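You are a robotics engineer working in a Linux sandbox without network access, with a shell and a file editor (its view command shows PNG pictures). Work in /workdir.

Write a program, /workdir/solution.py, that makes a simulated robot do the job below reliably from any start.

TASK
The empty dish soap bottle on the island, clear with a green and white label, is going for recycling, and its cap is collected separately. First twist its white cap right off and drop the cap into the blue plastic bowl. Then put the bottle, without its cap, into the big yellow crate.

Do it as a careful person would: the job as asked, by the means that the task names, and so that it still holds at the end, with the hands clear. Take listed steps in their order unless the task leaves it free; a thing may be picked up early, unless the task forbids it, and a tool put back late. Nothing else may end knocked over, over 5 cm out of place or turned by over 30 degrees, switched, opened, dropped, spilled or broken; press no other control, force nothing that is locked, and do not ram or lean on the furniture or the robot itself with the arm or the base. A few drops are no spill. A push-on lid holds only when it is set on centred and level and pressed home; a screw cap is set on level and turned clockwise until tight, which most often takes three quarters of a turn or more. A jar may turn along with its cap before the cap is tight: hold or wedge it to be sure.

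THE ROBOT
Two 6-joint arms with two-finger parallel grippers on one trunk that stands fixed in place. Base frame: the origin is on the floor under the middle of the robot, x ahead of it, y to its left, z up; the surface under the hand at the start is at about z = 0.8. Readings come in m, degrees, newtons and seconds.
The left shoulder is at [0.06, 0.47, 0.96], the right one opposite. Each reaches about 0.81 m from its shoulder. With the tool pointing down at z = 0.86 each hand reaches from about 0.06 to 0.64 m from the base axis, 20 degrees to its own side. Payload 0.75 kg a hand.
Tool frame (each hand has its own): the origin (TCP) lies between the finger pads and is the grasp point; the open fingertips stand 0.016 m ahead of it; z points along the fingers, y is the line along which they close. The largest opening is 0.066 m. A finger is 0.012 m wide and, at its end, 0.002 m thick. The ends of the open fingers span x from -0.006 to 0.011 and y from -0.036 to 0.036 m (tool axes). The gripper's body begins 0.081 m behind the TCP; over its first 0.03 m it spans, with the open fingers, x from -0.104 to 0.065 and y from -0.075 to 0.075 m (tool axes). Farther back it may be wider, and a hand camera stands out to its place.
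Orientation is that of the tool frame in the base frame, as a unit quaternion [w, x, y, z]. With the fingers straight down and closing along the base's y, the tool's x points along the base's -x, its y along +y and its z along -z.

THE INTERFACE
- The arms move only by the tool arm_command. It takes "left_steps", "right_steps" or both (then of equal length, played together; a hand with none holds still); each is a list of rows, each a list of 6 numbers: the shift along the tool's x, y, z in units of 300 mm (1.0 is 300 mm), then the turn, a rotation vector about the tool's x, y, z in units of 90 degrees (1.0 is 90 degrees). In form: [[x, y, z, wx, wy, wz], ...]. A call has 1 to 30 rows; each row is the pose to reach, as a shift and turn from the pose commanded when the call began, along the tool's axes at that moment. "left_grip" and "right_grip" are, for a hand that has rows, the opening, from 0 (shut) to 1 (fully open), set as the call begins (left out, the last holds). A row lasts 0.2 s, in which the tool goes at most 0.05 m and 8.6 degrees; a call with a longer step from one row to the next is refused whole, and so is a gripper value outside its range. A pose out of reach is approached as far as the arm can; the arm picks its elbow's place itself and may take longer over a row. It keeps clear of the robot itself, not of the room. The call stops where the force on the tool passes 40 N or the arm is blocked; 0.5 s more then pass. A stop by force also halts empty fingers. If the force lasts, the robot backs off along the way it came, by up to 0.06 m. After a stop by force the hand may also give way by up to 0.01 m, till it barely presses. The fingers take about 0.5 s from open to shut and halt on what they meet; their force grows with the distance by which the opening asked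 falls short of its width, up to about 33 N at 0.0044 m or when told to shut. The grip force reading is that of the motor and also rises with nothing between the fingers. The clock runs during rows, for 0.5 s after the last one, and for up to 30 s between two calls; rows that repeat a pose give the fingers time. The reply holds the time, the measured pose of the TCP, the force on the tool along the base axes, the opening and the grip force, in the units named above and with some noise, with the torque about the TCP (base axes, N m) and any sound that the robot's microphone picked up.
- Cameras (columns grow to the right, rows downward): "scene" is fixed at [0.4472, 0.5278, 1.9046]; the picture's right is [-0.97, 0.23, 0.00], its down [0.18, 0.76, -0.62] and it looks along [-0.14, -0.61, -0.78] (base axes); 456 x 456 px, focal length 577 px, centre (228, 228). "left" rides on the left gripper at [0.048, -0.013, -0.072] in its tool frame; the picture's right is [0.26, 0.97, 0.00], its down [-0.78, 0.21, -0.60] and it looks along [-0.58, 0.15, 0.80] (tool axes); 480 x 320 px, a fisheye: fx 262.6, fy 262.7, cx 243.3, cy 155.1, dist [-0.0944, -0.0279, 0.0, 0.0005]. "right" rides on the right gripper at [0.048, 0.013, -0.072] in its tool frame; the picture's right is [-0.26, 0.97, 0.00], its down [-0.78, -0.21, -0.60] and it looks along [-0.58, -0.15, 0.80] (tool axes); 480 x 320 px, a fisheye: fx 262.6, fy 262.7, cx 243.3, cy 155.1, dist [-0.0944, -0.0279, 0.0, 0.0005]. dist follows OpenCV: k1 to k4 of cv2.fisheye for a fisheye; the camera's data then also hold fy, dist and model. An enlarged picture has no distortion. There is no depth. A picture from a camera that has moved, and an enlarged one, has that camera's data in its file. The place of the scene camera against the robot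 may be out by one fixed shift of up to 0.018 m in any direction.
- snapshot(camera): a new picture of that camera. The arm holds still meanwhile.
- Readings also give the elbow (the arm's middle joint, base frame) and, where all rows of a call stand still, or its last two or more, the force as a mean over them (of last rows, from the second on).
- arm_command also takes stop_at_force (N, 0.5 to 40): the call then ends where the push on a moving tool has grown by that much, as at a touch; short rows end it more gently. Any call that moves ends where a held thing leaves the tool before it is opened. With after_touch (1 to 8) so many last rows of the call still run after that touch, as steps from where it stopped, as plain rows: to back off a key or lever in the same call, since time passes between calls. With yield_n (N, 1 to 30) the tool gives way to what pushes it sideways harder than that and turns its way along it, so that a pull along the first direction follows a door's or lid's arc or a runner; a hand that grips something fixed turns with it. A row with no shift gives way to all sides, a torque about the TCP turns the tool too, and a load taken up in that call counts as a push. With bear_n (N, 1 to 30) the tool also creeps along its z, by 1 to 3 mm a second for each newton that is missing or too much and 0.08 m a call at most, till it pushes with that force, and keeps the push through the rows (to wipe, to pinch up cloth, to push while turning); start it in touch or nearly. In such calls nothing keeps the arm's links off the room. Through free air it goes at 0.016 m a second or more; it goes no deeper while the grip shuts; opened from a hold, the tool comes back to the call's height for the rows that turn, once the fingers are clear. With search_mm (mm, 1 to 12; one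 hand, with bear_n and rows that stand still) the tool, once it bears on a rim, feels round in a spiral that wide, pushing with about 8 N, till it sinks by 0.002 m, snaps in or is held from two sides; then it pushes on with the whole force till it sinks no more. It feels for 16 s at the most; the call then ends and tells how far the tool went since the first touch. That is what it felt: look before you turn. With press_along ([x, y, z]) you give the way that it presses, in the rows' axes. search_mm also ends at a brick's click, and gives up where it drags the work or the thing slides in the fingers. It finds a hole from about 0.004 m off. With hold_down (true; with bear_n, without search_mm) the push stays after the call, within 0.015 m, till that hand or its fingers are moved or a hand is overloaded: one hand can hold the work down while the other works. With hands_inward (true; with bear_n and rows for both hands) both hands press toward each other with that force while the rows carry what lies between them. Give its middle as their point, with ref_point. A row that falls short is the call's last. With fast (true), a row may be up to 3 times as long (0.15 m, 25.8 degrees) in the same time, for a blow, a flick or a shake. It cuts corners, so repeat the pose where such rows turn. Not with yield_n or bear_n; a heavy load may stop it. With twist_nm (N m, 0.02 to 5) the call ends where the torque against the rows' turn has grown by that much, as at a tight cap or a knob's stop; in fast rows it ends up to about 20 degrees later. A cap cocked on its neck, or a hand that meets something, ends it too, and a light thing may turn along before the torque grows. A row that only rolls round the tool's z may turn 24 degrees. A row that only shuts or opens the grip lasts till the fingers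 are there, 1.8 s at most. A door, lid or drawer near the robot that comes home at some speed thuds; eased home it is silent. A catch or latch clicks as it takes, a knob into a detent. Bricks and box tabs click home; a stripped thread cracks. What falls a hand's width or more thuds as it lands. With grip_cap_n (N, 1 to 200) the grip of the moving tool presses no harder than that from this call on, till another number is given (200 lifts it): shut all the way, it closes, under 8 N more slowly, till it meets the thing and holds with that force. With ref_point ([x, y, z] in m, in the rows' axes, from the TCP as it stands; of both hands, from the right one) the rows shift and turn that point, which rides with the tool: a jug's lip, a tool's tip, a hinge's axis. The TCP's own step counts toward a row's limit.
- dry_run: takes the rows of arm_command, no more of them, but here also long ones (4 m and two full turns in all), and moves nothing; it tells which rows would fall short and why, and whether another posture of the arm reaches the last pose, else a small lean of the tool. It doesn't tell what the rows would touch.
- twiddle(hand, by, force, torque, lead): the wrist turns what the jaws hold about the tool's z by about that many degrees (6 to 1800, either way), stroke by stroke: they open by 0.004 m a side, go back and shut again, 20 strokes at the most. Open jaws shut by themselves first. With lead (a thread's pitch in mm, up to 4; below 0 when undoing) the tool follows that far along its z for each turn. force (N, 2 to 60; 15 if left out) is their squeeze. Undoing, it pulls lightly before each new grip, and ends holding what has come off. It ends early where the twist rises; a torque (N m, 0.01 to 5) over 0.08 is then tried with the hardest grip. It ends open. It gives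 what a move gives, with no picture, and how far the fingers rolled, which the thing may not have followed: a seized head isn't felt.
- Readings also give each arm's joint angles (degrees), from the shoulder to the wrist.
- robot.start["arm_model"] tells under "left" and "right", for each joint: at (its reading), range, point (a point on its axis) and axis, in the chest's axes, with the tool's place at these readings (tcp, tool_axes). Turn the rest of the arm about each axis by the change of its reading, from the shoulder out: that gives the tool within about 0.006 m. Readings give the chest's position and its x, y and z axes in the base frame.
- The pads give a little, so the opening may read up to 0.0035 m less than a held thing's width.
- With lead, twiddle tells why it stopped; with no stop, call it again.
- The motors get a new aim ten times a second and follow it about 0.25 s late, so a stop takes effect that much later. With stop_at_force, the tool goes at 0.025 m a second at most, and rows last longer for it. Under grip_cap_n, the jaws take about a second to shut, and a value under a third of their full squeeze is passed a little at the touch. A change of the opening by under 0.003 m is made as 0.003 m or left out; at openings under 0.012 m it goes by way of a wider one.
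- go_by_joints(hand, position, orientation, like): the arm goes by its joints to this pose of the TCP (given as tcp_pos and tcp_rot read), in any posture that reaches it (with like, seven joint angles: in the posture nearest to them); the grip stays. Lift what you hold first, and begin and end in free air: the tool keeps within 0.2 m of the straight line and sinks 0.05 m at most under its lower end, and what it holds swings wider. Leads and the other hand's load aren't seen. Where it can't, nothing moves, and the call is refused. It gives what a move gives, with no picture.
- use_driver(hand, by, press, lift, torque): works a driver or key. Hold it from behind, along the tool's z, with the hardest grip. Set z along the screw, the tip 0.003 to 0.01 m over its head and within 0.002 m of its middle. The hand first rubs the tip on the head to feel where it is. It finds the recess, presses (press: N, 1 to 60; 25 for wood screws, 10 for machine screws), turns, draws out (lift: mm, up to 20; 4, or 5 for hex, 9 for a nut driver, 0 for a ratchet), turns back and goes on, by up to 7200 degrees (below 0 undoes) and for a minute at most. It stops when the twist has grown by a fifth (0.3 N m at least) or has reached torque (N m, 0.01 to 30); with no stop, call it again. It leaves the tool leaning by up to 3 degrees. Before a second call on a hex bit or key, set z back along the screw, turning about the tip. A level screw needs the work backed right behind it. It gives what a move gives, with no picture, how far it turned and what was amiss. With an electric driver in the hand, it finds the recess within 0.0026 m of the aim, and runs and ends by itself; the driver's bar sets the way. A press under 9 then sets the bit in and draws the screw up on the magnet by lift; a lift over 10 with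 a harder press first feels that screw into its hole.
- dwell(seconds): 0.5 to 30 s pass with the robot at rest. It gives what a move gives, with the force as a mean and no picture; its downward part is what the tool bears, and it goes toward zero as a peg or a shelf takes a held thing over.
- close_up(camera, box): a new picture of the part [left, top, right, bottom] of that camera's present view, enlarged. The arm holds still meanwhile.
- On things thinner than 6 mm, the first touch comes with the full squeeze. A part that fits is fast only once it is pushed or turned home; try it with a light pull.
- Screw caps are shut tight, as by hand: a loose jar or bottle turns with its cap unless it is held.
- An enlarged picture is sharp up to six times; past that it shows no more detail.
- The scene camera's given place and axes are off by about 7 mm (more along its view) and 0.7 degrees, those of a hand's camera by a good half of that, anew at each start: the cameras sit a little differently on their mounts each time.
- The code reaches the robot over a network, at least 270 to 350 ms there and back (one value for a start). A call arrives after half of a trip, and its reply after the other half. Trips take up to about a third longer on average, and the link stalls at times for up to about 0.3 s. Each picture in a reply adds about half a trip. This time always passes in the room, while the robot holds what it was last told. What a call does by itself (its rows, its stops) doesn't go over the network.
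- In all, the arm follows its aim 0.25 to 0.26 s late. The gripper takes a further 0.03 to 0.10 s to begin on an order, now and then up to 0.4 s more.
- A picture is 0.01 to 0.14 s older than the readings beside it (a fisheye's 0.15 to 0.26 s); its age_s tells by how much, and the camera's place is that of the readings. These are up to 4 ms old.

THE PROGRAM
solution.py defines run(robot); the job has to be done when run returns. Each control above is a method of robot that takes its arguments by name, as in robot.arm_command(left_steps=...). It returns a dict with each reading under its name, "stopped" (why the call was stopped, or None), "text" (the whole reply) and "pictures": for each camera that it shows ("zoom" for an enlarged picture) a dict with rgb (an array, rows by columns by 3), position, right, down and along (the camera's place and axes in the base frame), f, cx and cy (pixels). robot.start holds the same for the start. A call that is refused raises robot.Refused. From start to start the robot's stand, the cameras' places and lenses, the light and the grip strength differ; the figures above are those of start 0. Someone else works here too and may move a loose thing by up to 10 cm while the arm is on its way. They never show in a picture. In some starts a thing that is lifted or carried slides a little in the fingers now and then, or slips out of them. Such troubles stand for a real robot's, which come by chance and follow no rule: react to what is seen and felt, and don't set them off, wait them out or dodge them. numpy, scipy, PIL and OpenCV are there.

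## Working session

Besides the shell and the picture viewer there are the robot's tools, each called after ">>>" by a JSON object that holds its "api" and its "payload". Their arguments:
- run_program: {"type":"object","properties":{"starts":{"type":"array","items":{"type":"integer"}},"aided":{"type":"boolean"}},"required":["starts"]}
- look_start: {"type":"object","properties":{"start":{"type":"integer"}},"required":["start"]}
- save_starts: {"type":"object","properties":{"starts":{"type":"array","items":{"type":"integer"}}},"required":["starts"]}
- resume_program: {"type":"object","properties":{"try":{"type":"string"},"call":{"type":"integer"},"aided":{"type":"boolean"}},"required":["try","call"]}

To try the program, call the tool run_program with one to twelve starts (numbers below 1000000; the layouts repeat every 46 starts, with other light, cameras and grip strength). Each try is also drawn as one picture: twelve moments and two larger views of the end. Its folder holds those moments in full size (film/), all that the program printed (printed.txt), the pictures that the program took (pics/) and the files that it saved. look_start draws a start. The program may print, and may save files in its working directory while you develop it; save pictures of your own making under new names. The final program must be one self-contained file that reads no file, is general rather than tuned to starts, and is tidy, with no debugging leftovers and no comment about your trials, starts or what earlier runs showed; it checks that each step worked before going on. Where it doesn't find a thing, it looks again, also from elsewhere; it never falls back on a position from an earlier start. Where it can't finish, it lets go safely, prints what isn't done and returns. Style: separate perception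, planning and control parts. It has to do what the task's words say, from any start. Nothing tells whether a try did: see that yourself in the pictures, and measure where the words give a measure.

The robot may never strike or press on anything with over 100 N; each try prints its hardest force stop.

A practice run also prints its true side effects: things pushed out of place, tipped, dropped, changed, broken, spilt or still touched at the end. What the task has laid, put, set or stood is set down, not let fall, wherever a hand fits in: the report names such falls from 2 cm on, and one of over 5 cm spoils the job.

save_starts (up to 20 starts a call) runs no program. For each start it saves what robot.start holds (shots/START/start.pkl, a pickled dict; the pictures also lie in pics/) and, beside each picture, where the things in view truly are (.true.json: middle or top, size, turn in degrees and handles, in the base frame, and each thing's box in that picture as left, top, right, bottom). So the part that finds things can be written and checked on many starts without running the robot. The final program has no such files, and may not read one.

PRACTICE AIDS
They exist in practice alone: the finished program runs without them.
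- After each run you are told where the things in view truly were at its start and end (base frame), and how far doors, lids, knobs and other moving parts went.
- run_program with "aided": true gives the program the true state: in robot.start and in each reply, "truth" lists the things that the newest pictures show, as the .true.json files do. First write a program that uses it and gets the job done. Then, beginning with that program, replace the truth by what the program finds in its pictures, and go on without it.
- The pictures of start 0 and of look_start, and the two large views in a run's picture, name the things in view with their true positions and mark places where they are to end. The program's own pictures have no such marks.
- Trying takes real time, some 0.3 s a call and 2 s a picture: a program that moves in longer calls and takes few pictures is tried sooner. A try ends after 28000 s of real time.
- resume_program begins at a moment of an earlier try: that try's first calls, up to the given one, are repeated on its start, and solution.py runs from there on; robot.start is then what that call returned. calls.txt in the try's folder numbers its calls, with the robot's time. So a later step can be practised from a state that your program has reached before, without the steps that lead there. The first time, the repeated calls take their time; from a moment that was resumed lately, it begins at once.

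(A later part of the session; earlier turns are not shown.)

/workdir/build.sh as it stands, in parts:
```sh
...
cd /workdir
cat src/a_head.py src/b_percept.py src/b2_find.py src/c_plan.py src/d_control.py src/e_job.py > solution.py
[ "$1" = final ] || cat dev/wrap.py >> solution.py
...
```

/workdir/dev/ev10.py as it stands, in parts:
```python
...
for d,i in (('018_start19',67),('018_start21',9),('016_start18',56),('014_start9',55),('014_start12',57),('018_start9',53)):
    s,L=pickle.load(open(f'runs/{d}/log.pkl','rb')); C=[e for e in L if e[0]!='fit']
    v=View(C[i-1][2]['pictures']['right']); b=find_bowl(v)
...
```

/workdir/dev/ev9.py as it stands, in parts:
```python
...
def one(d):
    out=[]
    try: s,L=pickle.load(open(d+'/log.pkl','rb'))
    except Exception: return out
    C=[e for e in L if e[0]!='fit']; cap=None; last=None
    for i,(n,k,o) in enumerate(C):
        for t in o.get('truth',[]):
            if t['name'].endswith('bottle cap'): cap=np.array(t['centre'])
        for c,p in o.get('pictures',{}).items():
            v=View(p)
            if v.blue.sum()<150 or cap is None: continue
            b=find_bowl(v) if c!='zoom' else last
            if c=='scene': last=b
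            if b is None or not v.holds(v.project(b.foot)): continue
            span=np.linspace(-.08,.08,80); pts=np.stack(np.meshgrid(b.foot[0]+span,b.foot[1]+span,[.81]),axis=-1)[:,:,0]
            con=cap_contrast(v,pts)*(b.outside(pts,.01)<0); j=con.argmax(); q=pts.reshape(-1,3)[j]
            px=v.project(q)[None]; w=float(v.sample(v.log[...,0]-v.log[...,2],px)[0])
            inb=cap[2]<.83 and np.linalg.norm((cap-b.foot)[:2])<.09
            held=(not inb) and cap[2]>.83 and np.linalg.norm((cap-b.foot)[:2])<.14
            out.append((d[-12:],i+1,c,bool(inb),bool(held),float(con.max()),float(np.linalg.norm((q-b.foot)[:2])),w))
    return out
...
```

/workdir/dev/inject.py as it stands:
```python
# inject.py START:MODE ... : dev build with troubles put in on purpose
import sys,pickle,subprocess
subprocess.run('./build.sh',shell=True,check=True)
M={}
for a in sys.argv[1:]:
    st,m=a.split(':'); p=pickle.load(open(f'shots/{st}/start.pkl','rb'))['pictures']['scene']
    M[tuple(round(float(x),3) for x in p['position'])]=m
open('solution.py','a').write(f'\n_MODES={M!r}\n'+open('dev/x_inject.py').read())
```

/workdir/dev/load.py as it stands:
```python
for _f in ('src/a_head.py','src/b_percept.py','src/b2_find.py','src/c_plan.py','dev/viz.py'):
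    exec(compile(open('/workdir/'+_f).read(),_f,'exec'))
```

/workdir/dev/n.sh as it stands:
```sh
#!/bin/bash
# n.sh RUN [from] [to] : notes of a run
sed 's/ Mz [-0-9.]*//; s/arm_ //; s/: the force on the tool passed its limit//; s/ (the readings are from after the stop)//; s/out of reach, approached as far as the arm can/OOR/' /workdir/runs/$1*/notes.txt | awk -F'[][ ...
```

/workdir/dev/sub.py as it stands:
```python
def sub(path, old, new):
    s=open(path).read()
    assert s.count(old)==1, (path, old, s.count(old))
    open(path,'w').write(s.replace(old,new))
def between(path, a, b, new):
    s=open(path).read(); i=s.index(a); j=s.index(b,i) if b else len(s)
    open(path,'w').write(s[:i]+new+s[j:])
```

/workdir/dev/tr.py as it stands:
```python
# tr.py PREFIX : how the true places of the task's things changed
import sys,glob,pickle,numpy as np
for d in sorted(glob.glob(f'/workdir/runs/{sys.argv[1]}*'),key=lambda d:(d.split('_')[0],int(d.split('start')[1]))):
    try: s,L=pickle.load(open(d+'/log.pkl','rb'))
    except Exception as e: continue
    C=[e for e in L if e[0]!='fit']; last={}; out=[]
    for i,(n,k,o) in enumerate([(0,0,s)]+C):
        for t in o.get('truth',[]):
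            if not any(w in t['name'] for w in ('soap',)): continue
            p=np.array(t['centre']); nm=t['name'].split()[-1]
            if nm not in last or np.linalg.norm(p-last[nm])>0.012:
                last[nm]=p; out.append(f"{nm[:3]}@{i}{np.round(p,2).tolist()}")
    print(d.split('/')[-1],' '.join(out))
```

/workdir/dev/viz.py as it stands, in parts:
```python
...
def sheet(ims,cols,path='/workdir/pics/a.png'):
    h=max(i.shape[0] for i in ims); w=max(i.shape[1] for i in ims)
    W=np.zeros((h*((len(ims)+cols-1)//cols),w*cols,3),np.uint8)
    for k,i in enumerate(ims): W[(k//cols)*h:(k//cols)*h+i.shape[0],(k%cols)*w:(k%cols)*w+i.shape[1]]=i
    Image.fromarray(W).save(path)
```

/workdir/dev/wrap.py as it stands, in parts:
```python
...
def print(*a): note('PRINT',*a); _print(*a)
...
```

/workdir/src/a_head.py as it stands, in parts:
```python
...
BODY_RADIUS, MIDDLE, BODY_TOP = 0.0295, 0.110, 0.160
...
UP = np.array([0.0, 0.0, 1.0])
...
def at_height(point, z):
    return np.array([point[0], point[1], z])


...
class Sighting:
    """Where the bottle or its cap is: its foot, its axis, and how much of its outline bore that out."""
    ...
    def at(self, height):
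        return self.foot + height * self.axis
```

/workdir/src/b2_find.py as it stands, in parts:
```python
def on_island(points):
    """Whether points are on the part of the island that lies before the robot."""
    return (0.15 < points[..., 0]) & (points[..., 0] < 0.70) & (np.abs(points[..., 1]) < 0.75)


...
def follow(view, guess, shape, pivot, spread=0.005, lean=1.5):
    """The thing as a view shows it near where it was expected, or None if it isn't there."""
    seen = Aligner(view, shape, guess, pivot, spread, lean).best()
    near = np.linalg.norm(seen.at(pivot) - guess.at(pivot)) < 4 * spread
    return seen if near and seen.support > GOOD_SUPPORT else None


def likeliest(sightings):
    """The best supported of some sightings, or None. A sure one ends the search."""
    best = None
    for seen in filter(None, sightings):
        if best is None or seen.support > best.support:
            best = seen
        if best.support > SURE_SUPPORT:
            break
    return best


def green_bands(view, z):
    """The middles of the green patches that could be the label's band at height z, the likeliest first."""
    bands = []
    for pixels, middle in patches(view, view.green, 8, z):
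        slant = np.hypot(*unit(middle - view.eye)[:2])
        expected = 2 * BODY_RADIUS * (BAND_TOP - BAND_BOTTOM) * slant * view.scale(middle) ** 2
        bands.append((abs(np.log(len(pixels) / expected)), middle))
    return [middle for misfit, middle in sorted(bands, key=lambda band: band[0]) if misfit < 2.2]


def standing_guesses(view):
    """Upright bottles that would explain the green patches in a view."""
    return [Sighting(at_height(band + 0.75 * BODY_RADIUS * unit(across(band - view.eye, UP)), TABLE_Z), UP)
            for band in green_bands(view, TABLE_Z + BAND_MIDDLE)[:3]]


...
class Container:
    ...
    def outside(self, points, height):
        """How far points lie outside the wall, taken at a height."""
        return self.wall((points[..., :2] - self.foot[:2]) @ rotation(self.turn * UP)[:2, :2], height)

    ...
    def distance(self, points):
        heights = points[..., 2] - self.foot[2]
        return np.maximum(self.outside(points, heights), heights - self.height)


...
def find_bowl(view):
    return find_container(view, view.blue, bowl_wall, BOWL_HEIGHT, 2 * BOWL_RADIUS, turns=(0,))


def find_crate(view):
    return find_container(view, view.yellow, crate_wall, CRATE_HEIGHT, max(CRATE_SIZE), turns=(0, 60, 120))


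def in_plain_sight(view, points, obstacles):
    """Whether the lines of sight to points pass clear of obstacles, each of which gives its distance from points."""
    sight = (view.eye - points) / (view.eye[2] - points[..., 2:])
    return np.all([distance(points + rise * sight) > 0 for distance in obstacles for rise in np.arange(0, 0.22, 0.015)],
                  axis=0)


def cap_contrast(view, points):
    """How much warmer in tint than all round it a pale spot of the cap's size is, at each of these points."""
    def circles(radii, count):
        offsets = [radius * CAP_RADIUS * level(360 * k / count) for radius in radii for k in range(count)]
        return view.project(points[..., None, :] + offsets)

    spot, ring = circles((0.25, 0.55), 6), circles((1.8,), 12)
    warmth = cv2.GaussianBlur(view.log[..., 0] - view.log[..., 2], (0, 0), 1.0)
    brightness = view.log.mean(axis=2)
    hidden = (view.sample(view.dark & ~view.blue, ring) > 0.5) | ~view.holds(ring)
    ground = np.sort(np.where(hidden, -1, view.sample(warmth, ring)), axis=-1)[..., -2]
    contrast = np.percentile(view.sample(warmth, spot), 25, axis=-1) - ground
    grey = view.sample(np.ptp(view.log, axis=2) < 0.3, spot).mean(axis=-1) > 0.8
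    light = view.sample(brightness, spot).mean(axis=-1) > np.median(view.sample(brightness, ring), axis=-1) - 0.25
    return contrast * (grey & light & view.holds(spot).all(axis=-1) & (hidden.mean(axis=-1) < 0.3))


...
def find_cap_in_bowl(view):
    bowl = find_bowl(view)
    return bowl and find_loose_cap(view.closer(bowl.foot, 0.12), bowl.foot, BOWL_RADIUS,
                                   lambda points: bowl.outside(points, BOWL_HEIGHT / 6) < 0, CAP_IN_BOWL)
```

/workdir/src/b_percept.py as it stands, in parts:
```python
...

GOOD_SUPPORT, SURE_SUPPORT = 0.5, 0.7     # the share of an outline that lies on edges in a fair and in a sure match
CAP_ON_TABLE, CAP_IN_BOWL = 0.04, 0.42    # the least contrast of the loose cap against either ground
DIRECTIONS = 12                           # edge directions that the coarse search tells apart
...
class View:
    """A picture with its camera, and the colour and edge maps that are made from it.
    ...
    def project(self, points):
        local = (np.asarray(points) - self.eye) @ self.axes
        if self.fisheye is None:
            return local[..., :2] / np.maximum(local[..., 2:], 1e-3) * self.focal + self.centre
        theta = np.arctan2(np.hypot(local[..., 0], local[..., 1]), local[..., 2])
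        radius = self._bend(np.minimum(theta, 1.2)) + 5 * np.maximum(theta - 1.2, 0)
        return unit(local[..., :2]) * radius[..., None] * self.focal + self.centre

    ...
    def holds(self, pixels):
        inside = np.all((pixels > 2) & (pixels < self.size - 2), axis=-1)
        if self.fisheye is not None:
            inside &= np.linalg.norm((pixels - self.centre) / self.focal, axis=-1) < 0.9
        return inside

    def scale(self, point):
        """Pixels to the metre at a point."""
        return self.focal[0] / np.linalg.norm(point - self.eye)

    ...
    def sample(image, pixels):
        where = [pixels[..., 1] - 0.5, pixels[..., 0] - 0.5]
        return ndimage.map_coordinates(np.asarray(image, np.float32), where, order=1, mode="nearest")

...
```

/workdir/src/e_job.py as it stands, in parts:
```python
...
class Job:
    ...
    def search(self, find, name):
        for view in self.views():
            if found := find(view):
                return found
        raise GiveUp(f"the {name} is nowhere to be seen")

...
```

View /workdir/pics/a.png

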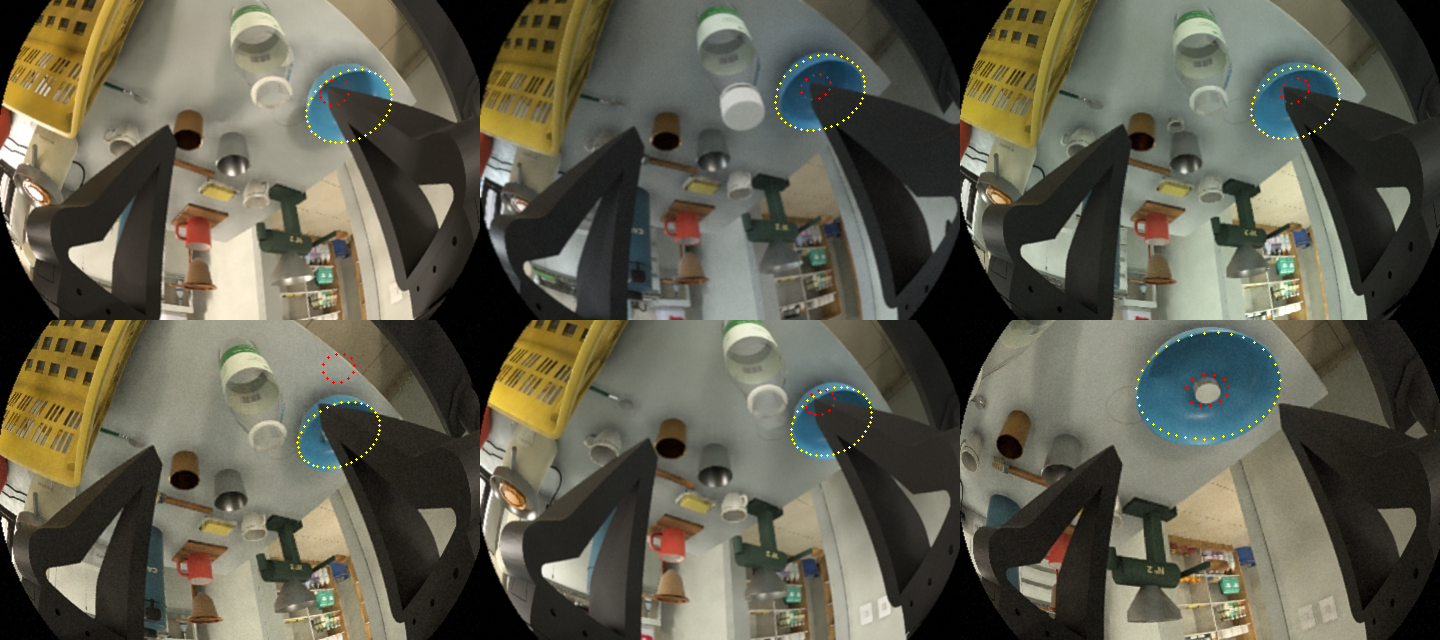

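```bash
cd /workdir && python3 - <<'EOF'
exec(open('dev/sub.py').read())
sub('src/b2_find.py','grey = view.sample(np.ptp(view.log, axis=2) < 0.3, spot)','grey = view.sample((np.ptp(view.log, axis=2) < 0.3) & ~view.dark, spot)')
sub('src/b2_find.py','axis=-1) - 0.25','axis=-1) - 0.1')
sub('src/b2_find.py','BOWL_HEIGHT / 6','BOWL_HEIGHT / 4')
sub('src/b_percept.py','= 0.04, 0.42','= 0.04, 0.5 ')
sub('dev/ev9.py','b.outside(pts,.01)','b.outside(pts,.015)')
EOF
python3 dev/ev9.py; python3 dev/ev7.py | head -12; python3 - <<'EOF'
import pickle
R=pickle.load(open('/workdir/pics/ev9.pkl','rb'))
seen=set()
for r in R:
    if r[2]=='right' and r[3] and r[0] not in seen: seen.add(r[0]); print(r[0][-11:],r[1],round(r[5],2),end=' | ')
EOF
cat dev/ev2.py
```

```text
scene true 64 [0.   0.   0.   0.56 0.78] radius [0.012 0.019 0.026]
   false 111 [('s/013_start1', 1, 0.22, 0.053, -0.17), ('s/013_start1', 46, 0.22, 0.053, -0.16), ('s/013_start5', 39, 0.21, 0.05, -0.14), ('s/014_start8', 42, 0.15, 0.03, -0.1), ('s/014_start8', 1, 0.1, 0.05, 0.05)]
zoom true 1 [0.34 0.34 0.34 0.34 0.34] radius [0.012 0.012 0.012]
   false 2 [('/018_start19', 62, 0.39, 0.051, -0.14), ('s/014_start8', 2, 0.03, 0.05, 0.06)]
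right true 140 [ 0.   -0.    0.43  0.66  0.84] radius [0.027 0.046 0.052]
   false 59 [('/014_start10', 18, -0.0, 0.113, 0.09), ('/014_start11', 18, -0.0, 0.113, -0.0), ('/014_start12', 20, -0.0, 0.113, 0.12), ('/014_start12', 23, -0.0, 0.113, 0.07), ('/014_start14', 18, -0.0, 0.113, 0.0)]
left true 9 [0.69 0.69 0.71 0.73 0.75] radius [0.027 0.028 0.029]
   false 0 []
20 51 s true 0.050 0.050 false 0.022 0.019 [0.23 0.05]
20 53 r true 0.000 0.000 false 0.008 0.008 [ 0.27 -0.03]
20 55 r true 0.023 0.023 false 0.033 0.017 [ 0.21 -0.18]
20 57 r true 0.049 0.049 false 0.038 0.012 [ 0.51 -0.04]
22 53 s true 0.057 0.057 false 0.030 0.023 [ 0.28 -0.01]
22 55 r true 0.016 0.016 false 0.019 0.006 [ 0.27 -0.22]
22 57 r true 0.033 0.033 false 0.025 0.008 [ 0.22 -0.09]
22 59 r true 0.042 0.042 false 0.030 0.004 [ 0.41 -0.17]
29 47 s true 0.017 0.017 false 0.026 0.012 [0.29 0.01]
29 49 r true -0.000 -0.000 false 0.025 0.025 [0.31 0.07]
29 51 r true 0.052 0.052 false 0.035 0.035 [ 0.19 -0.15]
29 53 r true 0.054 0.054 false 0.042 0.042 [ 0.37 -0.09]
/012_start0 4 0.43 | /013_start1 55 0.8 | /013_start4 58 0.67 | /013_start6 58 0.83 | 014_start10 51 0.8 | 014_start11 51 0.78 | 014_start12 57 -0.0 | 014_start13 55 0.74 | 014_start14 51 0.79 | 014_start15 54 0.84 | 014_start16 51 0.78 | 014_start17 52 0.8 | /014_start7 51 0.8 | /014_start8 51 0.82 | /014_start9 55 -0.0 | /015_start5 54 0.54 | /015_start7 58 0.8 | /015_start9 54 0.74 | 016_start20 56 -0.0 | 017_start19 57 0.64 | 017_start21 55 0.69 | /017_start9 56 0.75 | 018_start21 86 0.71 | 018_start23 65 0.77 | /018_start9 53 0.72 | # scene detectors on the saved starts
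exec(open('/workdir/dev/load.py').read().replace(",'src/c_plan.py'",""))
for n in range(60):
    s=pickle.load(open(f'shots/{n}/start.pkl','rb'))
    T={t['name']:t for f in glob.glob(f'shots/{n}/pics/*.true.json') for t in json.load(open(f))['things']}
    v=View(s['pictures']['scene'])
    B=np.array(T['dish soap bottle']['centre']); B[2]=0.8
    g=standing_guesses(v); w=find_bowl(v); c=find_crate(v)
    f=lambda o,P: None if o is None else np.round((o.foot-P)[:2]*1000).astype(int).tolist()
    print(n,len(g),g and f(g[0],B),f(w,B+[0.02,0.21,0]),f(c,B+[0.03,-0.35,0]),c and round((c.turn+90)%180-90),end=' | ' if n%3<2 else '\n')
```

```bash
cd /workdir && cat > dev/sups.py <<'EOF'
# sups.py GLOB : supports of the fits by kind
import sys,glob,pickle,numpy as np,collections
D=collections.defaultdict(list)
for d in sorted(glob.glob(f'/workdir/runs/{sys.argv[1]}*')):
    try: s,L=pickle.load(open(d+'/log.pkl','rb'))
    except Exception: continue
    best={}
    for n,k,o in L:
        if n=='fit' and k['call']:
            key=(k['call'][0],); c=L[k['call'][0]][1].get('camera')
            if key not in best or o['support']>best[key][0]: best[key]=(o['support'],(c,k['shape'],round(k['pivot'],3),k['spread']),d.split('/')[-1])
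    for v,k,d in best.values(): D[k].append((round(v,2),d))
for k,v in sorted(D.items()): v.sort(); print(k,len(v),'median',v[len(v)//2][0],v[:3])
EOF
python3 dev/sups.py '01[4-7]'
```

```text
('left', 'capped_bottle', 0.125, 0.005) 72 median 0.85 [(0.62, '015_start5'), (0.62, '016_start20'), (0.64, '016_start22')]
('left', 'capped_bottle', 0.125, 0.008) 23 median 0.85 [(0.64, '016_start22'), (0.66, '014_start12'), (0.7, '017_start21')]
('left', 'capped_bottle', 0.125, 0.02) 24 median 0.87 [(0.8, '014_start12'), (0.8, '016_start22'), (0.83, '014_start13')]
('left', 'label_outline', 0.12, 0.005) 46 median 0.88 [(0.68, '016_start22'), (0.68, '017_start19'), (0.69, '015_start5')]
('right', 'capped_bottle', 0.216, 0.005) 66 median 0.68 [(0.57, '015_start9'), (0.58, '017_start19'), (0.61, '014_start13')]
('right', 'capped_bottle', 0.216, 0.02) 23 median 0.73 [(0.63, '014_start17'), (0.66, '016_start29'), (0.67, '017_start9')]
('right', 'open_bottle', 0.11, 0.02) 6 median 0.83 [(0.77, '017_start19'), (0.8, '015_start9'), (0.8, '017_start21')]
('right', 'open_bottle', 0.12, 0.02) 3 median 0.8 [(0.8, '017_start21'), (0.8, '017_start9'), (0.84, '017_start19')]
('right', 'open_bottle', 0.197, 0.02) 19 median 0.81 [(0.74, '014_start17'), (0.76, '014_start13'), (0.76, '016_start27')]
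('right', 'ring_outline', 0.197, 0.005) 58 median 0.78 [(0.58, '014_start14'), (0.63, '014_start11'), (0.63, '016_start27')]
('right', 'upper_bottle', 0.12, 0.005) 10 median 0.8 [(0.69, '017_start21'), (0.72, '017_start9'), (0.74, '017_start9')]
('right', 'upper_bottle', 0.12, 0.012) 3 median 0.53 [(0.52, '017_start21'), (0.53, '017_start19'), (0.64, '017_start9')]
('scene', 'capped_bottle', 0.11, 0.012) 12 median 0.92 [(0.87, '014_start11'), (0.88, '014_start15'), (0.88, '014_start9')]
('scene', 'capped_bottle', 0.11, 0.014) 13 median 0.89 [(0.49, '015_start7'), (0.82, '016_start29'), (0.89, '015_start9')]
('scene', 'open_bottle', 0.11, 0.012) 11 median 0.89 [(0.42, '014_start7'), (0.84, '014_start9'), (0.87, '014_start14')]
('scene', 'open_bottle', 0.11, 0.014) 6 median 0.9 [(0.86, '017_start9'), (0.89, '015_start9'), (0.89, '017_start21')]
```

```bash
cd /workdir && python3 - <<'EOF'
exec(open('dev/sub.py').read())
sub('src/b_percept.py','''GOOD_SUPPORT, SURE_SUPPORT = 0.5, 0.7     # the share of an outline that lies on edges in a fair and in a sure match
''','''FAIR, GOOD, SURE = 0.45, 0.58, 0.70       # the share of an outline on edges: to follow a thing, to find it, to be sure
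''')
sub('src/b2_find.py','seen.support > GOOD_SUPPORT','seen.support > FAIR')
sub('src/d_control.py','support > GOOD_SUPPORT','support > FAIR')
between('src/b2_find.py','def likeliest(','def green_bands(','''def likeliest(sightings):
    """The best supported of some sightings, or None if none is good. A sure one ends the search."""
    good = []
    for seen in sightings:
        if seen and seen.support > GOOD and on_island(seen.at(MIDDLE)):
            good.append(seen)
            if seen.support > SURE:
                break
    return max(good, key=lambda seen: seen.support, default=None)


''')
EOF
grep -n "_SUPPORT" src/*.py; python3 dev/inject.py 9:bslip,0.05,-0.02,22,110 19:cslip,0.05,0.08,0.06,75 21:bslip,0.05,0.0,25,160 23:cslip,0.09,0.0,0.05,60 26:bslip,0.20,-0.30,0,0
```

```text
(no output)
```

>>> {"api": "run_program", "payload": {"starts": [9,19,21,23,26], "aided": true}}

```text
start 9: the program ran to its end; ended at 182 s after 119 calls; force stops 0; side effects: none; picture: runs/019_start9/film.png
truly, at the start (base frame, m): dish soap bottle middle [0.37, -0.05, 0.906], turned -90.0 degrees; recycling crate middle [0.4, -0.4, 0.885], turned -90.0 degrees; dish soap bottle cap middle [0.37, -0.05, 1.008], turned -90.0 degrees; coffee mill crank middle [0.642, 0.378, 0.95], turned to 0.0 degrees (shut 0.0, open 360.0)
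truly, at the end (base frame, m): dish soap bottle middle [0.444, -0.433, 0.84], turned 60.0 degrees; recycling crate middle [0.406, -0.4, 0.885], turned -89.0 degrees; orange half middle [0.605, -0.455, 0.824], turned -90.0 degrees; orange half middle [0.605, -0.54, 0.824], turned -90.0 degrees; small wooden board middle [0.605, -0.5, 0.804], turned -90.0 degrees
truly, parts that move: coffee mill crank turns from 0 (shut) to 360 (open) degrees: 0 at the start, 0 to 0 on the way, 0 at the end; juicer reamer turns from 0 (shut) to 360 (open) degrees: -0 at the start, -0 to -0 on the way, -0 at the end; blender speed dial turns from 0 (shut) to 100 (open) degrees: 0 at the start, 0 to 0 on the way, 0 at the end
Setback: the right hand doesn't have the bottle.
The cap is in the bowl and the bottle is in the crate.

start 19: the program ran to its end; ended at 185 s after 119 calls; force stops 0; side effects: none; picture: runs/019_start19/film.png
truly, at the start (base frame, m): dish soap bottle middle [0.37, -0.1, 0.906], turned -90.0 degrees; recycling crate middle [0.4, -0.45, 0.885], turned -90.0 degrees; dish soap bottle cap middle [0.37, -0.1, 1.008], turned -90.0 degrees; coffee mill crank middle [0.642, 0.327, 0.95], turned to 0.0 degrees (shut 0.0, open 360.0)
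truly, at the end (base frame, m): dish soap bottle middle [0.425, -0.438, 0.919], turned -134.0 degrees; recycling crate middle [0.4, -0.45, 0.885], turned -90.0 degrees; coffee mill crank middle [0.642, 0.327, 0.95], turned to 0.0 degrees (shut 0.0, open 360.0); orange half middle [0.605, -0.505, 0.824], turned -90.0 degrees; squeezed orange peel middle [0.585, -0.365, 0.816], turned -90.0 degrees
truly, parts that move: coffee mill crank turns from 0 (shut) to 360 (open) degrees: 0 at the start, 0 to 0 on the way, 0 at the end; juicer arm turns from -70 (shut) to 0 (open) degrees: -70 at the start, -70 to -70 on the way, -70 at the end; juicer reamer turns from 0 (shut) to 360 (open) degrees: -0 at the start, -0 to -0 on the way, -0 at the end; blender speed dial turns from 0 (shut) to 100 (open) degrees: 0 at the start, 0 to 0 on the way, 0 at the end; blender rotor turns from 0 (shut) to 360 (open) degrees: 0 at the start, 0 to 0 on the way, 0 at the end
Setback: the right hand doesn't have the cap.
Gave up dropping the cap into the bowl, because the cap is nowhere to be seen.
Not done: dropping the cap into the bowl.

start 21: the program ran to its end; ended at 191 s after 120 calls; force stops 0; side effects: none; picture: runs/019_start21/film.png
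truly, at the start (base frame, m): dish soap bottle middle [0.37, -0.1, 0.906], turned -90.0 degrees; recycling crate middle [0.4, -0.45, 0.885], turned -90.0 degrees; dish soap bottle cap middle [0.37, -0.1, 1.008], turned -90.0 degrees; coffee mill crank middle [0.642, 0.328, 0.95], turned to 0.0 degrees (shut 0.0, open 360.0); squeezed orange peel middle [0.585, -0.365, 0.816], turned -90.0 degrees
truly, at the end (base frame, m): dish soap bottle middle [0.404, -0.465, 0.84], turned 108.0 degrees; recycling crate middle [0.4, -0.45, 0.885], turned -90.0 degrees; coffee mill crank middle [0.642, 0.328, 0.95], turned to 0.0 degrees (shut 0.0, open 360.0); orange half middle [0.605, -0.505, 0.824], turned -90.0 degrees; squeezed orange peel middle [0.585, -0.365, 0.816], turned -90.0 degrees
truly, parts that move: coffee mill crank turns from 0 (shut) to 360 (open) degrees: 0 at the start, 0 to 0 on the way, 0 at the end; juicer reamer turns from 0 (shut) to 360 (open) degrees: -0 at the start, -0 to -0 on the way, -0 at the end
Setback: the right hand doesn't have the bottle.
The cap is in the bowl and the bottle is in the crate.

start 23: the program ran to its end; ended at 181 s after 119 calls; force stops 0; side effects: none; picture: runs/019_start23/film.png
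truly, at the start (base frame, m): dish soap bottle middle [0.37, -0.1, 0.906], turned -90.0 degrees; recycling crate middle [0.4, -0.45, 0.885], turned -90.0 degrees; dish soap bottle cap middle [0.37, -0.1, 1.008], turned -90.0 degrees; coffee mill crank middle [0.642, 0.328, 0.95], turned to 0.0 degrees (shut 0.0, open 360.0)
truly, at the end (base frame, m): dish soap bottle middle [0.4, -0.465, 0.919], turned -140.0 degrees; recycling crate middle [0.4, -0.45, 0.885], turned -90.0 degrees; coffee mill crank middle [0.642, 0.328, 0.95], turned to 0.0 degrees (shut 0.0, open 360.0); orange half middle [0.605, -0.505, 0.824], turned -90.0 degrees; squeezed orange peel middle [0.585, -0.365, 0.816], turned -90.0 degrees
truly, parts that move: coffee mill crank turns from 0 (shut) to 360 (open) degrees: 0 at the start, 0 to 0 on the way, 0 at the end; juicer reamer turns from 0 (shut) to 360 (open) degrees: -0 at the start, -0 to -0 on the way, -0 at the end; juicer arm turns from -70 (shut) to 0 (open) degrees: -70 at the start, -70 to -70 on the way, -70 at the end; blender speed dial turns from 0 (shut) to 100 (open) degrees: 0 at the start, 0 to 0 on the way, 0 at the end; blender rotor turns from 0 (shut) to 360 (open) degrees: 0 at the start, 0 to 0 on the way, 0 at the end
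Setback: the right hand doesn't have the cap.
Gave up dropping the cap into the bowl, because the cap is nowhere to be seen.
Not done: dropping the cap into the bowl.

start 26: the program ran to its end; ended at 169 s after 107 calls; force stops 0; side effects: recycling crate was pushed out of place; picture: runs/019_start26/film.png
truly, at the start (base frame, m): dish soap bottle middle [0.37, -0.15, 0.906], turned -90.0 degrees; recycling crate middle [0.4, -0.5, 0.885], turned -90.0 degrees; dish soap bottle cap middle [0.37, -0.15, 1.008], turned -90.0 degrees
truly, at the end (base frame, m): dish soap bottle middle [0.324, -0.468, 0.909], turned -137.0 degrees; recycling crate middle [0.397, -0.616, 0.885], turned -91.0 degrees; coffee mill crank middle [0.642, 0.277, 0.95], turned to 0.0 degrees (shut 0.0, open 360.0); squeezed orange peel middle [0.585, -0.415, 0.816], turned -90.0 degrees
truly, parts that move: coffee mill crank turns from 0 (shut) to 360 (open) degrees: 0 at the start, 0 to 0 on the way, 0 at the end
Setback: the right hand doesn't have the bottle.
Gave up putting the bottle into the crate, because the bottle is nowhere to be seen.
Not done: putting the bottle into the crate.
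```

```bash
cd /workdir && python3 dev/sum.py 019; python3 dev/tr.py 019 | sed 's/.*cap@4[0-9]//' | cut -c1-300; W=150 dev/n.sh 019_start9 80 119 | grep -v "^\S* l t"
```

```text
019_start9 119c minsup open0.13,capp0.15,capp0.36 w[30, 55, 0, 53] F34 MOVED recycling crate@113 [0.004 0.    0.   ]
019_start19 119c minsup capp0.56,capp0.63,capp0.70 w[30, 28, 0, 53] F21
019_start21 120c minsup open0.12,capp0.14,capp0.47 w[30, 54, 0, 52] F30 MOVED plastic bowl@76 [0.    0.007 0.   ]
019_start23 119c minsup capp0.64,capp0.64,capp0.65 w[30, 0, 53] F27
019_start26 107c minsup open0.06,capp0.08,open0.12 w[30, 54, 0] F21 [72] MOVED recycling crate@71 [-0.003 -0.116  0.   ]
[0.4, 0.16, 0.87] cap@50[0.41, 0.18, 0.82] bot@70[0.37, -0.05, 0.93] bot@71[0.36, -0.07, 0.98] bot@72[0.44, -0.03, 0.83] bot@73[0.43, 0.04, 0.83] bot@101[0.43, 0.06, 0.87] bot@102[0.41, 0.03, 1.09] bot@103[0.44, -0.43, 1.08] bot@105[0.44, -0.43, 0.93] bot@106[0.44, -0.43, 0.9] bot@107[0.44, -0.43, 0
[0.43, -0.01, 0.89] cap@50[0.44, 0.0, 0.81] bot@101[0.38, -0.11, 0.93] bot@102[0.37, -0.11, 1.17] bot@103[0.42, -0.44, 1.15] bot@105[0.42, -0.44, 1.0] bot@106[0.42, -0.44, 0.98] bot@107[0.42, -0.44, 0.95] bot@109[0.42, -0.44, 0.94] bot@112[0.42, -0.44, 0.92]
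[0.31, 0.0, 1.03] cap@51[0.36, 0.08, 0.96] cap@52[0.37, 0.09, 0.92] cap@53[0.38, 0.09, 0.88] cap@55[0.38, 0.1, 0.82] bot@74[0.37, -0.1, 0.93] bot@75[0.36, -0.11, 0.97] bot@76[0.42, -0.04, 0.83] bot@77[0.47, -0.07, 0.83] bot@102[0.47, -0.08, 0.85] bot@103[0.47, -0.07, 0.87] bot@104[0.42, -0.12, 1.08]
[0.48, -0.08, 0.86] cap@50[0.49, -0.07, 0.81] bot@102[0.37, -0.1, 0.93] bot@103[0.37, -0.11, 1.17] bot@104[0.4, -0.46, 1.14] bot@106[0.4, -0.47, 1.0] bot@107[0.4, -0.47, 0.97] bot@108[0.4, -0.47, 0.95] bot@110[0.4, -0.47, 0.94] bot@112[0.4, -0.47, 0.92]
[0.37, 0.06, 0.88] cap@51[0.38, 0.07, 0.82] bot@70[0.37, -0.15, 0.93] bot@71[0.38, -0.46, 1.11] bot@72[0.32, -0.47, 0.91]
[80]      T scene bottle [0.426, 0.044, 0.829] 90
[81]    fit capped_bottle at [0.3621 0.0254 0.9037] moved [-12.9  -1.2  -6.3] axis [ 0.4 -1. ] sup 0.15 
[81]    fit open_bottle at [0.3605 0.0402 0.898 ] moved [-14.6  13.7 -12. ] axis [2.2 1.8] sup 0.13 
[82]    fit capped_bottle at [ 0.5471 -0.2104  0.9288] moved [-30.1 -20.6  18.8] axis [-2.4 -1.7] sup 0.36 
[82]    fit open_bottle at [ 0.5509 -0.2157  0.9251] moved [-26.4 -25.9  15.1] axis [-1.3 -1.9] sup 0.45 
[83]    fit capped_bottle at [0.3889 0.0405 0.8344] moved [0.1 5.  4.9] axis [56.  12.1] sup 0.56 
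[83]    fit open_bottle at [0.3917 0.0325 0.8218] moved [ 2.9 -3.  -7.7] axis [55.5 13.8] sup 0.72 
[83]    find_bottle (array([0.3213, 0.0187]), 0, array([0.9706, 0.2406, 0.    ]), False)
[84]    find_crate (array([ 0.3978, -0.4028]), 176, '', '')
[85] r t=129.6 n 15  [0.3418, -0.0767, 1.0965] F [-14.8, -21.4, -14.6] w 0.066 0.2 q [55, 31, 37, -1, 112, 0]  
[86]    fit open_bottle at [0.4416 0.0728 0.8369] moved [ 3.9 25.3  7.4] axis [54.3 18. ] sup 0.77 tool [-180.6   10.4  258.3]
[87] r t=132.9 n 7  [0.3621, 0.0191, 1.0764] F [-12.1, -20.9, -10.2] w 0.066 0.1 q [58, 35, 36, 0, 88, 41]  
[88] r t=134.9 n 6  [0.3662, 0.0259, 0.9543] F [13.5, 21.8, 2.3] w 0.066 0.0 q [59, 34, 62, -2, 64, 42]  
[89] r t=136.4 n 3  [0.3672, 0.0314, 0.9169] F [8.2, 12.6, 3.0] w 0.066 0.0 q [59, 34, 70, -3, 52, 44]  
[90]    fit open_bottle at [0.4386 0.0672 0.838 ] moved [-3.1 -5.7  1.1] axis [53.8 19. ] sup 0.83 tool [-47.8  -9.5 101.7]
[91] r t=138.4 n 2  [0.3701, 0.0352, 0.9024] F [2.0, 1.9, 6.0] w 0.066 0.0 q [60, 35, 73, -4, 47, 44]  
[92] r t=139.6 n 2  [0.3721, 0.0342, 0.8684] F [2.0, 3.1, 5.5] w 0.066 0.1 q [60, 38, 74, -5, 44, 44]  
[93]    fit open_bottle at [0.4331 0.0673 0.8368] moved [-5.5  0.2 -1.2] axis [53.6 19.4] sup 0.70 tool [-52.8   2.5  54.9]
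[94] r t=141.6 n 2  [0.3723, 0.0366, 0.8403] F [-9.3, -16.6, 3.2] w 0.066 0.1 q [60, 41, 73, -6, 42, 44]  
[95] r t=142.6 n 1  [0.3762, 0.0475, 0.8301] F [-10.6, -16.3, 2.3] w 0.066 0.0 q [60, 44, 70, -5, 42, 44]  
[96]      T right bottle [0.426, 0.052, 0.828] 90
[96]    fit open_bottle at [0.4311 0.0761 0.8363] moved [-2.   8.7 -0.5] axis [52.2 23. ] sup 0.56 tool [-58.    7.2  18.4]
[97] r t=145.1 n 4  [0.3756, 0.053, 0.831] F [-10.7, -17.2, 3.6] w 0.066 0.0 q [59, 45, 69, -2, 42, 38]  
[98]    fit open_bottle at [0.4313 0.0754 0.8357] moved [ 0.2 -0.7 -0.6] axis [52.  23.4] sup 0.59 tool [-57.6  -2.9  16.6]
[99] r t=147.7 n 1 {'right_grip': 0.0} [0.3767, 0.054, 0.8309] F [-6.0, -7.1, 4.4] w 0.053 32.8 q [59, 45, 68, -2, 42, 38]  
[100] r t=149.6 n 5  [0.375, 0.0494, 0.8407] F [-0.3, -0.2, -9.2] w 0.053 32.8 q [59, 44, 66, -2, 47, 38]  
[101] r t=151.2 n 4  [0.3779, 0.0541, 0.8727] F [1.9, 2.2, -9.6] w 0.053 32.8 q [59, 42, 66, -2, 48, 38]  
[102] r t=153.3 n 6  [0.3634, 0.0286, 1.0913] F [-5.0, -8.4, -10.7] w 0.053 34.0 q [59, 32, 40, -2, 82, 36]  
[103] r t=157.3 n 16  [0.4014, -0.4013, 1.0826] F [13.7, 3.2, 4.0] w 0.053 33.2 q [11, -18, 107, 0, 66, 36]  
[104]      T scene bottle [0.441, -0.427, 1.076] 92
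[104]    find_crate (array([ 0.398 , -0.3957]), 0, '', '')
[105] r t=160.1 n 5  [0.4026, -0.403, 0.9327] F [-0.5, -0.3, 7.3] w 0.053 33.2 q [12, -10, 131, -2, 34, 39]  
[106] r t=161.3 n 2  [0.4014, -0.403, 0.9009] F [1.3, -1.8, 8.0] w 0.053 32.6 q [12, -7, 134, -4, 26, 40]  
[107] r t=162.6 n 2  [0.402, -0.4026, 0.8793] F [-1.2, 2.3, 8.3] w 0.053 33.3 q [12, -3, 136, -4, 22, 41]  
[108] r t=164.0 n 3  [0.4023, -0.4023, 0.8742] F [1.2, 1.1, 8.0] w 0.053 32.9 q [12, -2, 136, -4, 21, 41]  
[109] r t=165.4 n 3  [0.4026, -0.4022, 0.868] F [1.5, -0.1, 7.8] w 0.053 33.0 q [12, -2, 137, -4, 19, 41]  
[110] r t=166.8 n 3  [0.4025, -0.4023, 0.8616] F [0.2, -0.8, 8.9] w 0.053 33.4 q [12, 0, 137, -5, 18, 42]  
[111] r t=168.3 n 3  [0.4025, -0.4023, 0.8557] F [-0.7, 1.3, 8.5] w 0.053 32.9 q [12, 1, 138, -5, 16, 42]  
[112] r t=169.7 n 3  [0.4029, -0.4021, 0.8497] F [1.8, 1.2, 7.4] w 0.053 33.3 q [12, 2, 138, -5, 15, 42]  
[113] r t=171.1 n 3  [0.4036, -0.4024, 0.8455] F [-4.1, -0.1, 14.0] w 0.053 33.1 q [12, 3, 138, -6, 14, 43]  
[114] r t=172.5 n 3  [0.407, -0.402, 0.8447] F [-5.7, -0.6, 22.3] w 0.053 33.3 q [12, 3, 138, -6, 12, 43]  
[115] r t=173.8 n 1 {'right_grip': 1.0} [0.4069, -0.4012, 0.843] F [-5.4, 1.4, 18.7] w 0.0651 0.1 q [12, 3, 138, -6, 12, 43]  
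[116] r t=175.8 n 6  [0.3685, -0.4085, 0.9013] F [12.8, 2.2, -4.4] w 0.066 0.0 q [12, -12, 140, -4, 28, 40]  
[117] r t=179.0 n 12  [0.3855, -0.4305, 1.0997] F [-12.8, -1.7, -9.7] w 0.066 0.2 q [7, -6, 90, 0, 96, 0]  
[118]      T right bottle [0.444, -0.433, 0.84] 90; crate [0.406, -0.4, 0.885] 0
[118]    fit open_bottle at [ 0.464  -0.4397  0.849 ] moved [ 12.5 -14.9  19.5] axis [ 51.8 -24.4] sup 0.88 tool [-72.6 -18.5 252.1]
[119] r t=181.6 n 4  [0.3285, -0.471, 1.1585] F [11.3, -0.1, 8.2] w 0.066 0.1 q [0, -20, 92, 0, 99, -1]  
[119] PRINT The cap is in the bowl and the bottle is in the crate.
```

View /workdir/runs/019_start26/film.png

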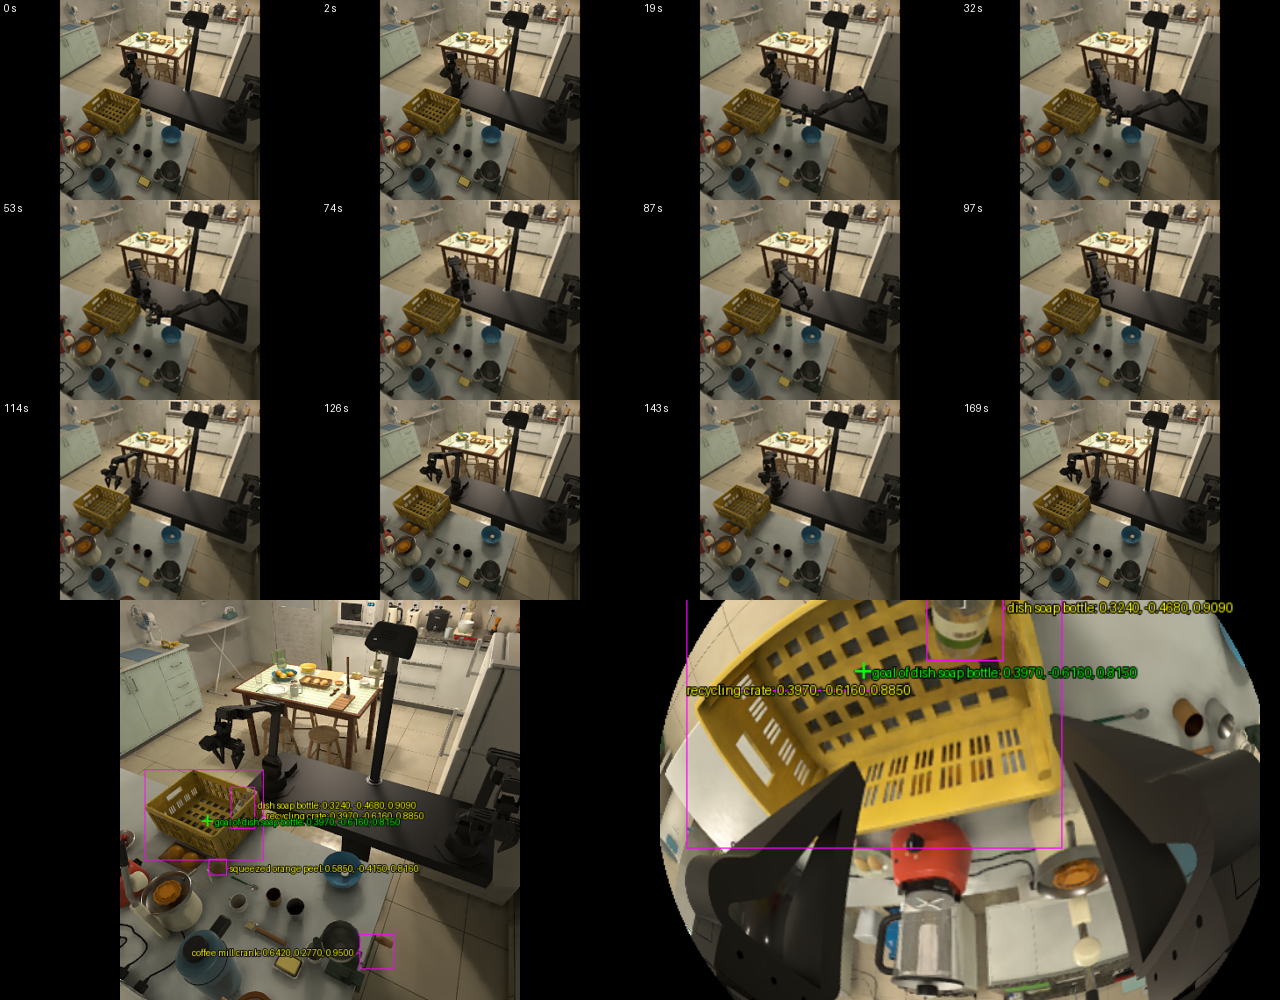

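```bash
cd /workdir && cat > dev/ev11.py <<'EOF'
exec(open('/workdir/dev/load.py').read())
ims=[]
for d,T in (('019_start19',[.44,0,.81]),('019_start23',[.49,-.07,.81])):
    s,L=pickle.load(open(f'runs/{d}/log.pkl','rb')); C=[e for e in L if e[0]!='fit']
    for i in range(60,90):
        for c,p in C[i][2].get('pictures',{}).items():
            v=View(p); T=np.array(T)
            if not v.holds(v.project(T)): continue
            span=np.linspace(-.04,.04,40); pts=np.stack(np.meshgrid(T[0]+span,T[1]+span,[.81]),axis=-1)[:,:,0]
            con=cap_contrast(v,pts); u=v.project(T).astype(int); h=int(.07*v.scale(T))
            im=cv2.getRectSubPix(v.rgb,(2*h,2*h),tuple(map(float,u))); im=cv2.resize(im,(200,200),interpolation=cv2.INTER_CUBIC)
            cv2.putText(im,f'{i+1} {c[0]} {con.max():.3f}',(3,14),0,.5,(255,255,0),1); ims.append(im)
sheet(ims,9)
EOF
python3 dev/ev11.py
```

```text
(no output)
```

View /workdir/pics/a.png

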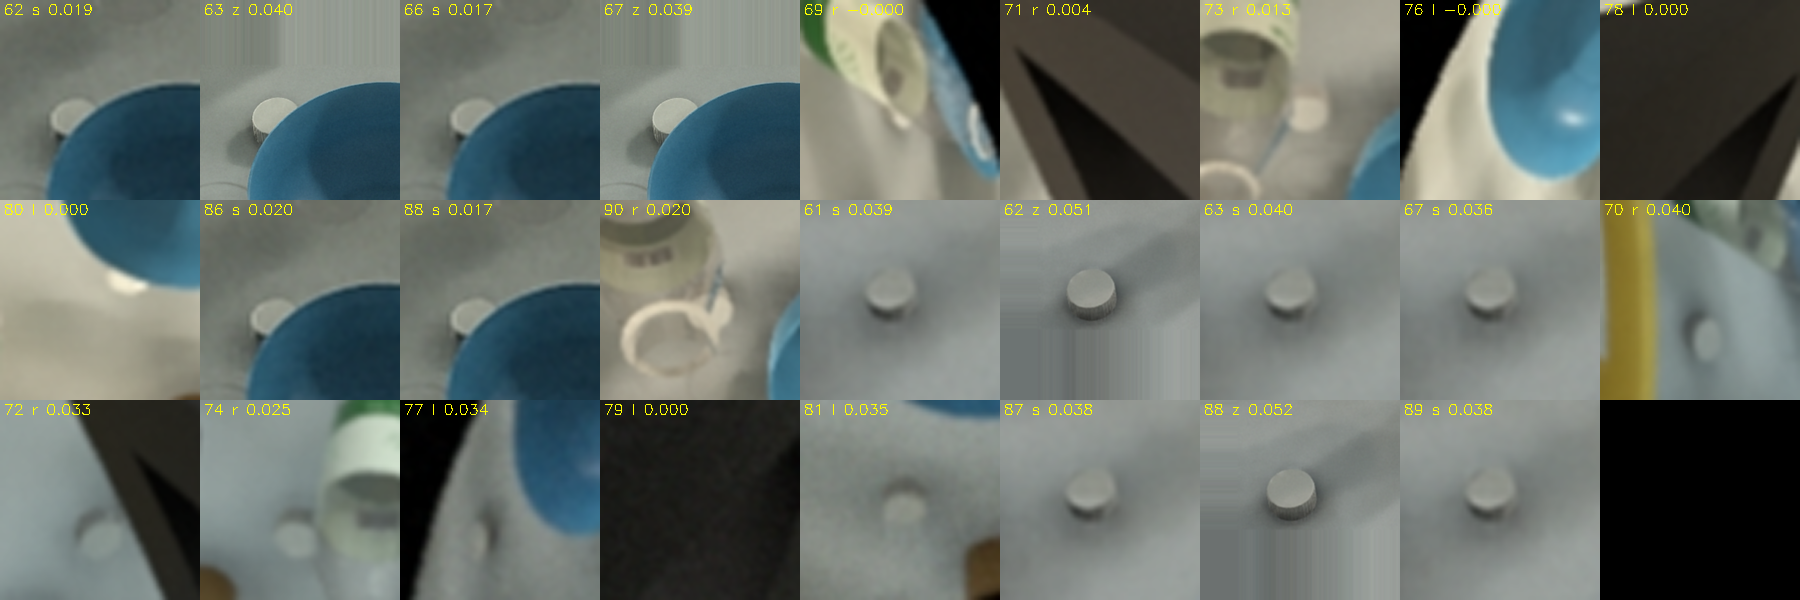

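```bash
cd /workdir && python3 - <<'EOF'
exec(open('dev/sub.py').read())
sub('src/b2_find.py','''    return contrast * (grey & light &''','''    shaded = np.ptp(view.sample(brightness, circles((0.6, 0.9, 1.2), 8)), axis=-1) > 0.12
    return contrast * (grey & light & shaded &''')
sub('src/b2_find.py','distance(points + rise * sight) > 0 ','distance(points + rise * sight) > 0.008 ')
EOF
cat > dev/ev7.py <<'EOF'
exec(open('/workdir/dev/load.py').read())
from multiprocessing import Pool
def one(d):
    s,L=pickle.load(open(f'runs/{d}/log.pkl','rb')); C=[e for e in L if e[0]!='fit']; out=[]
    cap=bot=None; W=K=None
    for i,(n,k,o) in enumerate([(0,{},s)]+C):
        for t in o.get('truth',[]):
            if t['name'].endswith('bottle cap'): cap=np.array(t['centre'])
            if t['name'].endswith('soap bottle'): bot=np.array(t['centre'])
        for c,p in o.get('pictures',{}).items():
            if i<40 or abs(bot[2]-.906)>.003 or c=='zoom': continue
            v=View(p)
            if c=='scene':
                W=find_bowl(v) or W; K=find_crate(v) or K; B=[b for b in standing_guesses(v) if b.foot[0]<.45]; B=B[0] if B else Sighting(at_height(bot,.8),UP)
            if not (W and K) or (c!='scene' and v.eye[2]<1.12): continue
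            ob=[partial(bottle_distance,B),W.distance,K.distance]
            span=np.linspace(-.4,.4,200); pts=np.stack(np.meshgrid(B.foot[0]+span,B.foot[1]+span,[.81]),axis=-1)[:,:,0]
            pts=pts[(pts[...,0]>K.foot[0]-.11)&(pts[...,0]<K.foot[0]+.15)]
            con=cap_contrast(v,pts)*in_plain_sight(v,pts,ob); near=np.linalg.norm(pts-cap,axis=-1)<(.05 if cap[2]<.83 else 0)
            f=con*~near
            out.append((d,i,c[0],float((con*near).max()) if near.any() else -1,float(f.max()),np.round(pts[f.argmax()][:2],2).tolist()))
    return out
R=sum(Pool(2).map(one,[f'016_start{k}' for k in (18,20,22,24,27,29)]+['018_start19','019_start19','019_start23','019_start26','017_start9']),[])
last=None
for r in R:
    if r[3]>=0:
        print(('\n'+r[0] if r[0]!=last else ''),f'{r[2]}{r[3]:.3f}',end=''); last=r[0]
print('\nfalse',len(R),[(r[0],r[1],r[2],round(r[4],3),r[5]) for r in sorted(R,key=lambda r:-r[4])[:10]])
EOF
time python3 dev/ev7.py
```

```text
016_start18 s-0.000 r-0.000 r-0.000 r-0.000
016_start20 s0.050 r0.000 r0.019 r0.042
016_start22 s-0.000 r0.000 r0.002 r-0.000
016_start29 s0.002 r-0.000 r0.049 r0.052
018_start19 s0.024 s0.024 s0.023 s0.025 s0.028 r0.005
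019_start19 s0.012 s0.017 s0.018 s0.016 r0.000 r-0.000 r-0.000 l-0.000 l-0.000 l-0.000 s0.021 s0.015 r-0.000
019_start23 s0.036 s0.039 s0.039 s0.036 r0.039 r0.031 r-0.000 l0.032 l-0.000 l0.034 s0.037 s0.038 r0.038
019_start26 s-0.000 s-0.000 r-0.000
017_start9 s0.000 s0.000 r-0.000
false 67 [('016_start18', 52, 'r', 0.038, [0.41, -0.16]), ('016_start29', 54, 'r', 0.03, [0.36, -0.07]), ('016_start18', 54, 'r', 0.028, [0.42, -0.17]), ('016_start29', 52, 'r', 0.019, [0.38, -0.07]), ('019_start23', 91, 'r', 0.018, [0.53, 0.08]), ('016_start29', 48, 's', 0.017, [0.3, 0.01]), ('016_start29', 50, 'r', 0.016, [0.32, 0.07]), ('017_start9', 62, 'r', 0.016, [0.51, 0.13]), ('016_start27', 56, 'r', 0.014, [0.5, 0.03]), ('018_start19', 65, 's', 0.009, [0.51, -0.18])]
real	0m18.379s
user	0m32.620s
sys	0m0.620s
```

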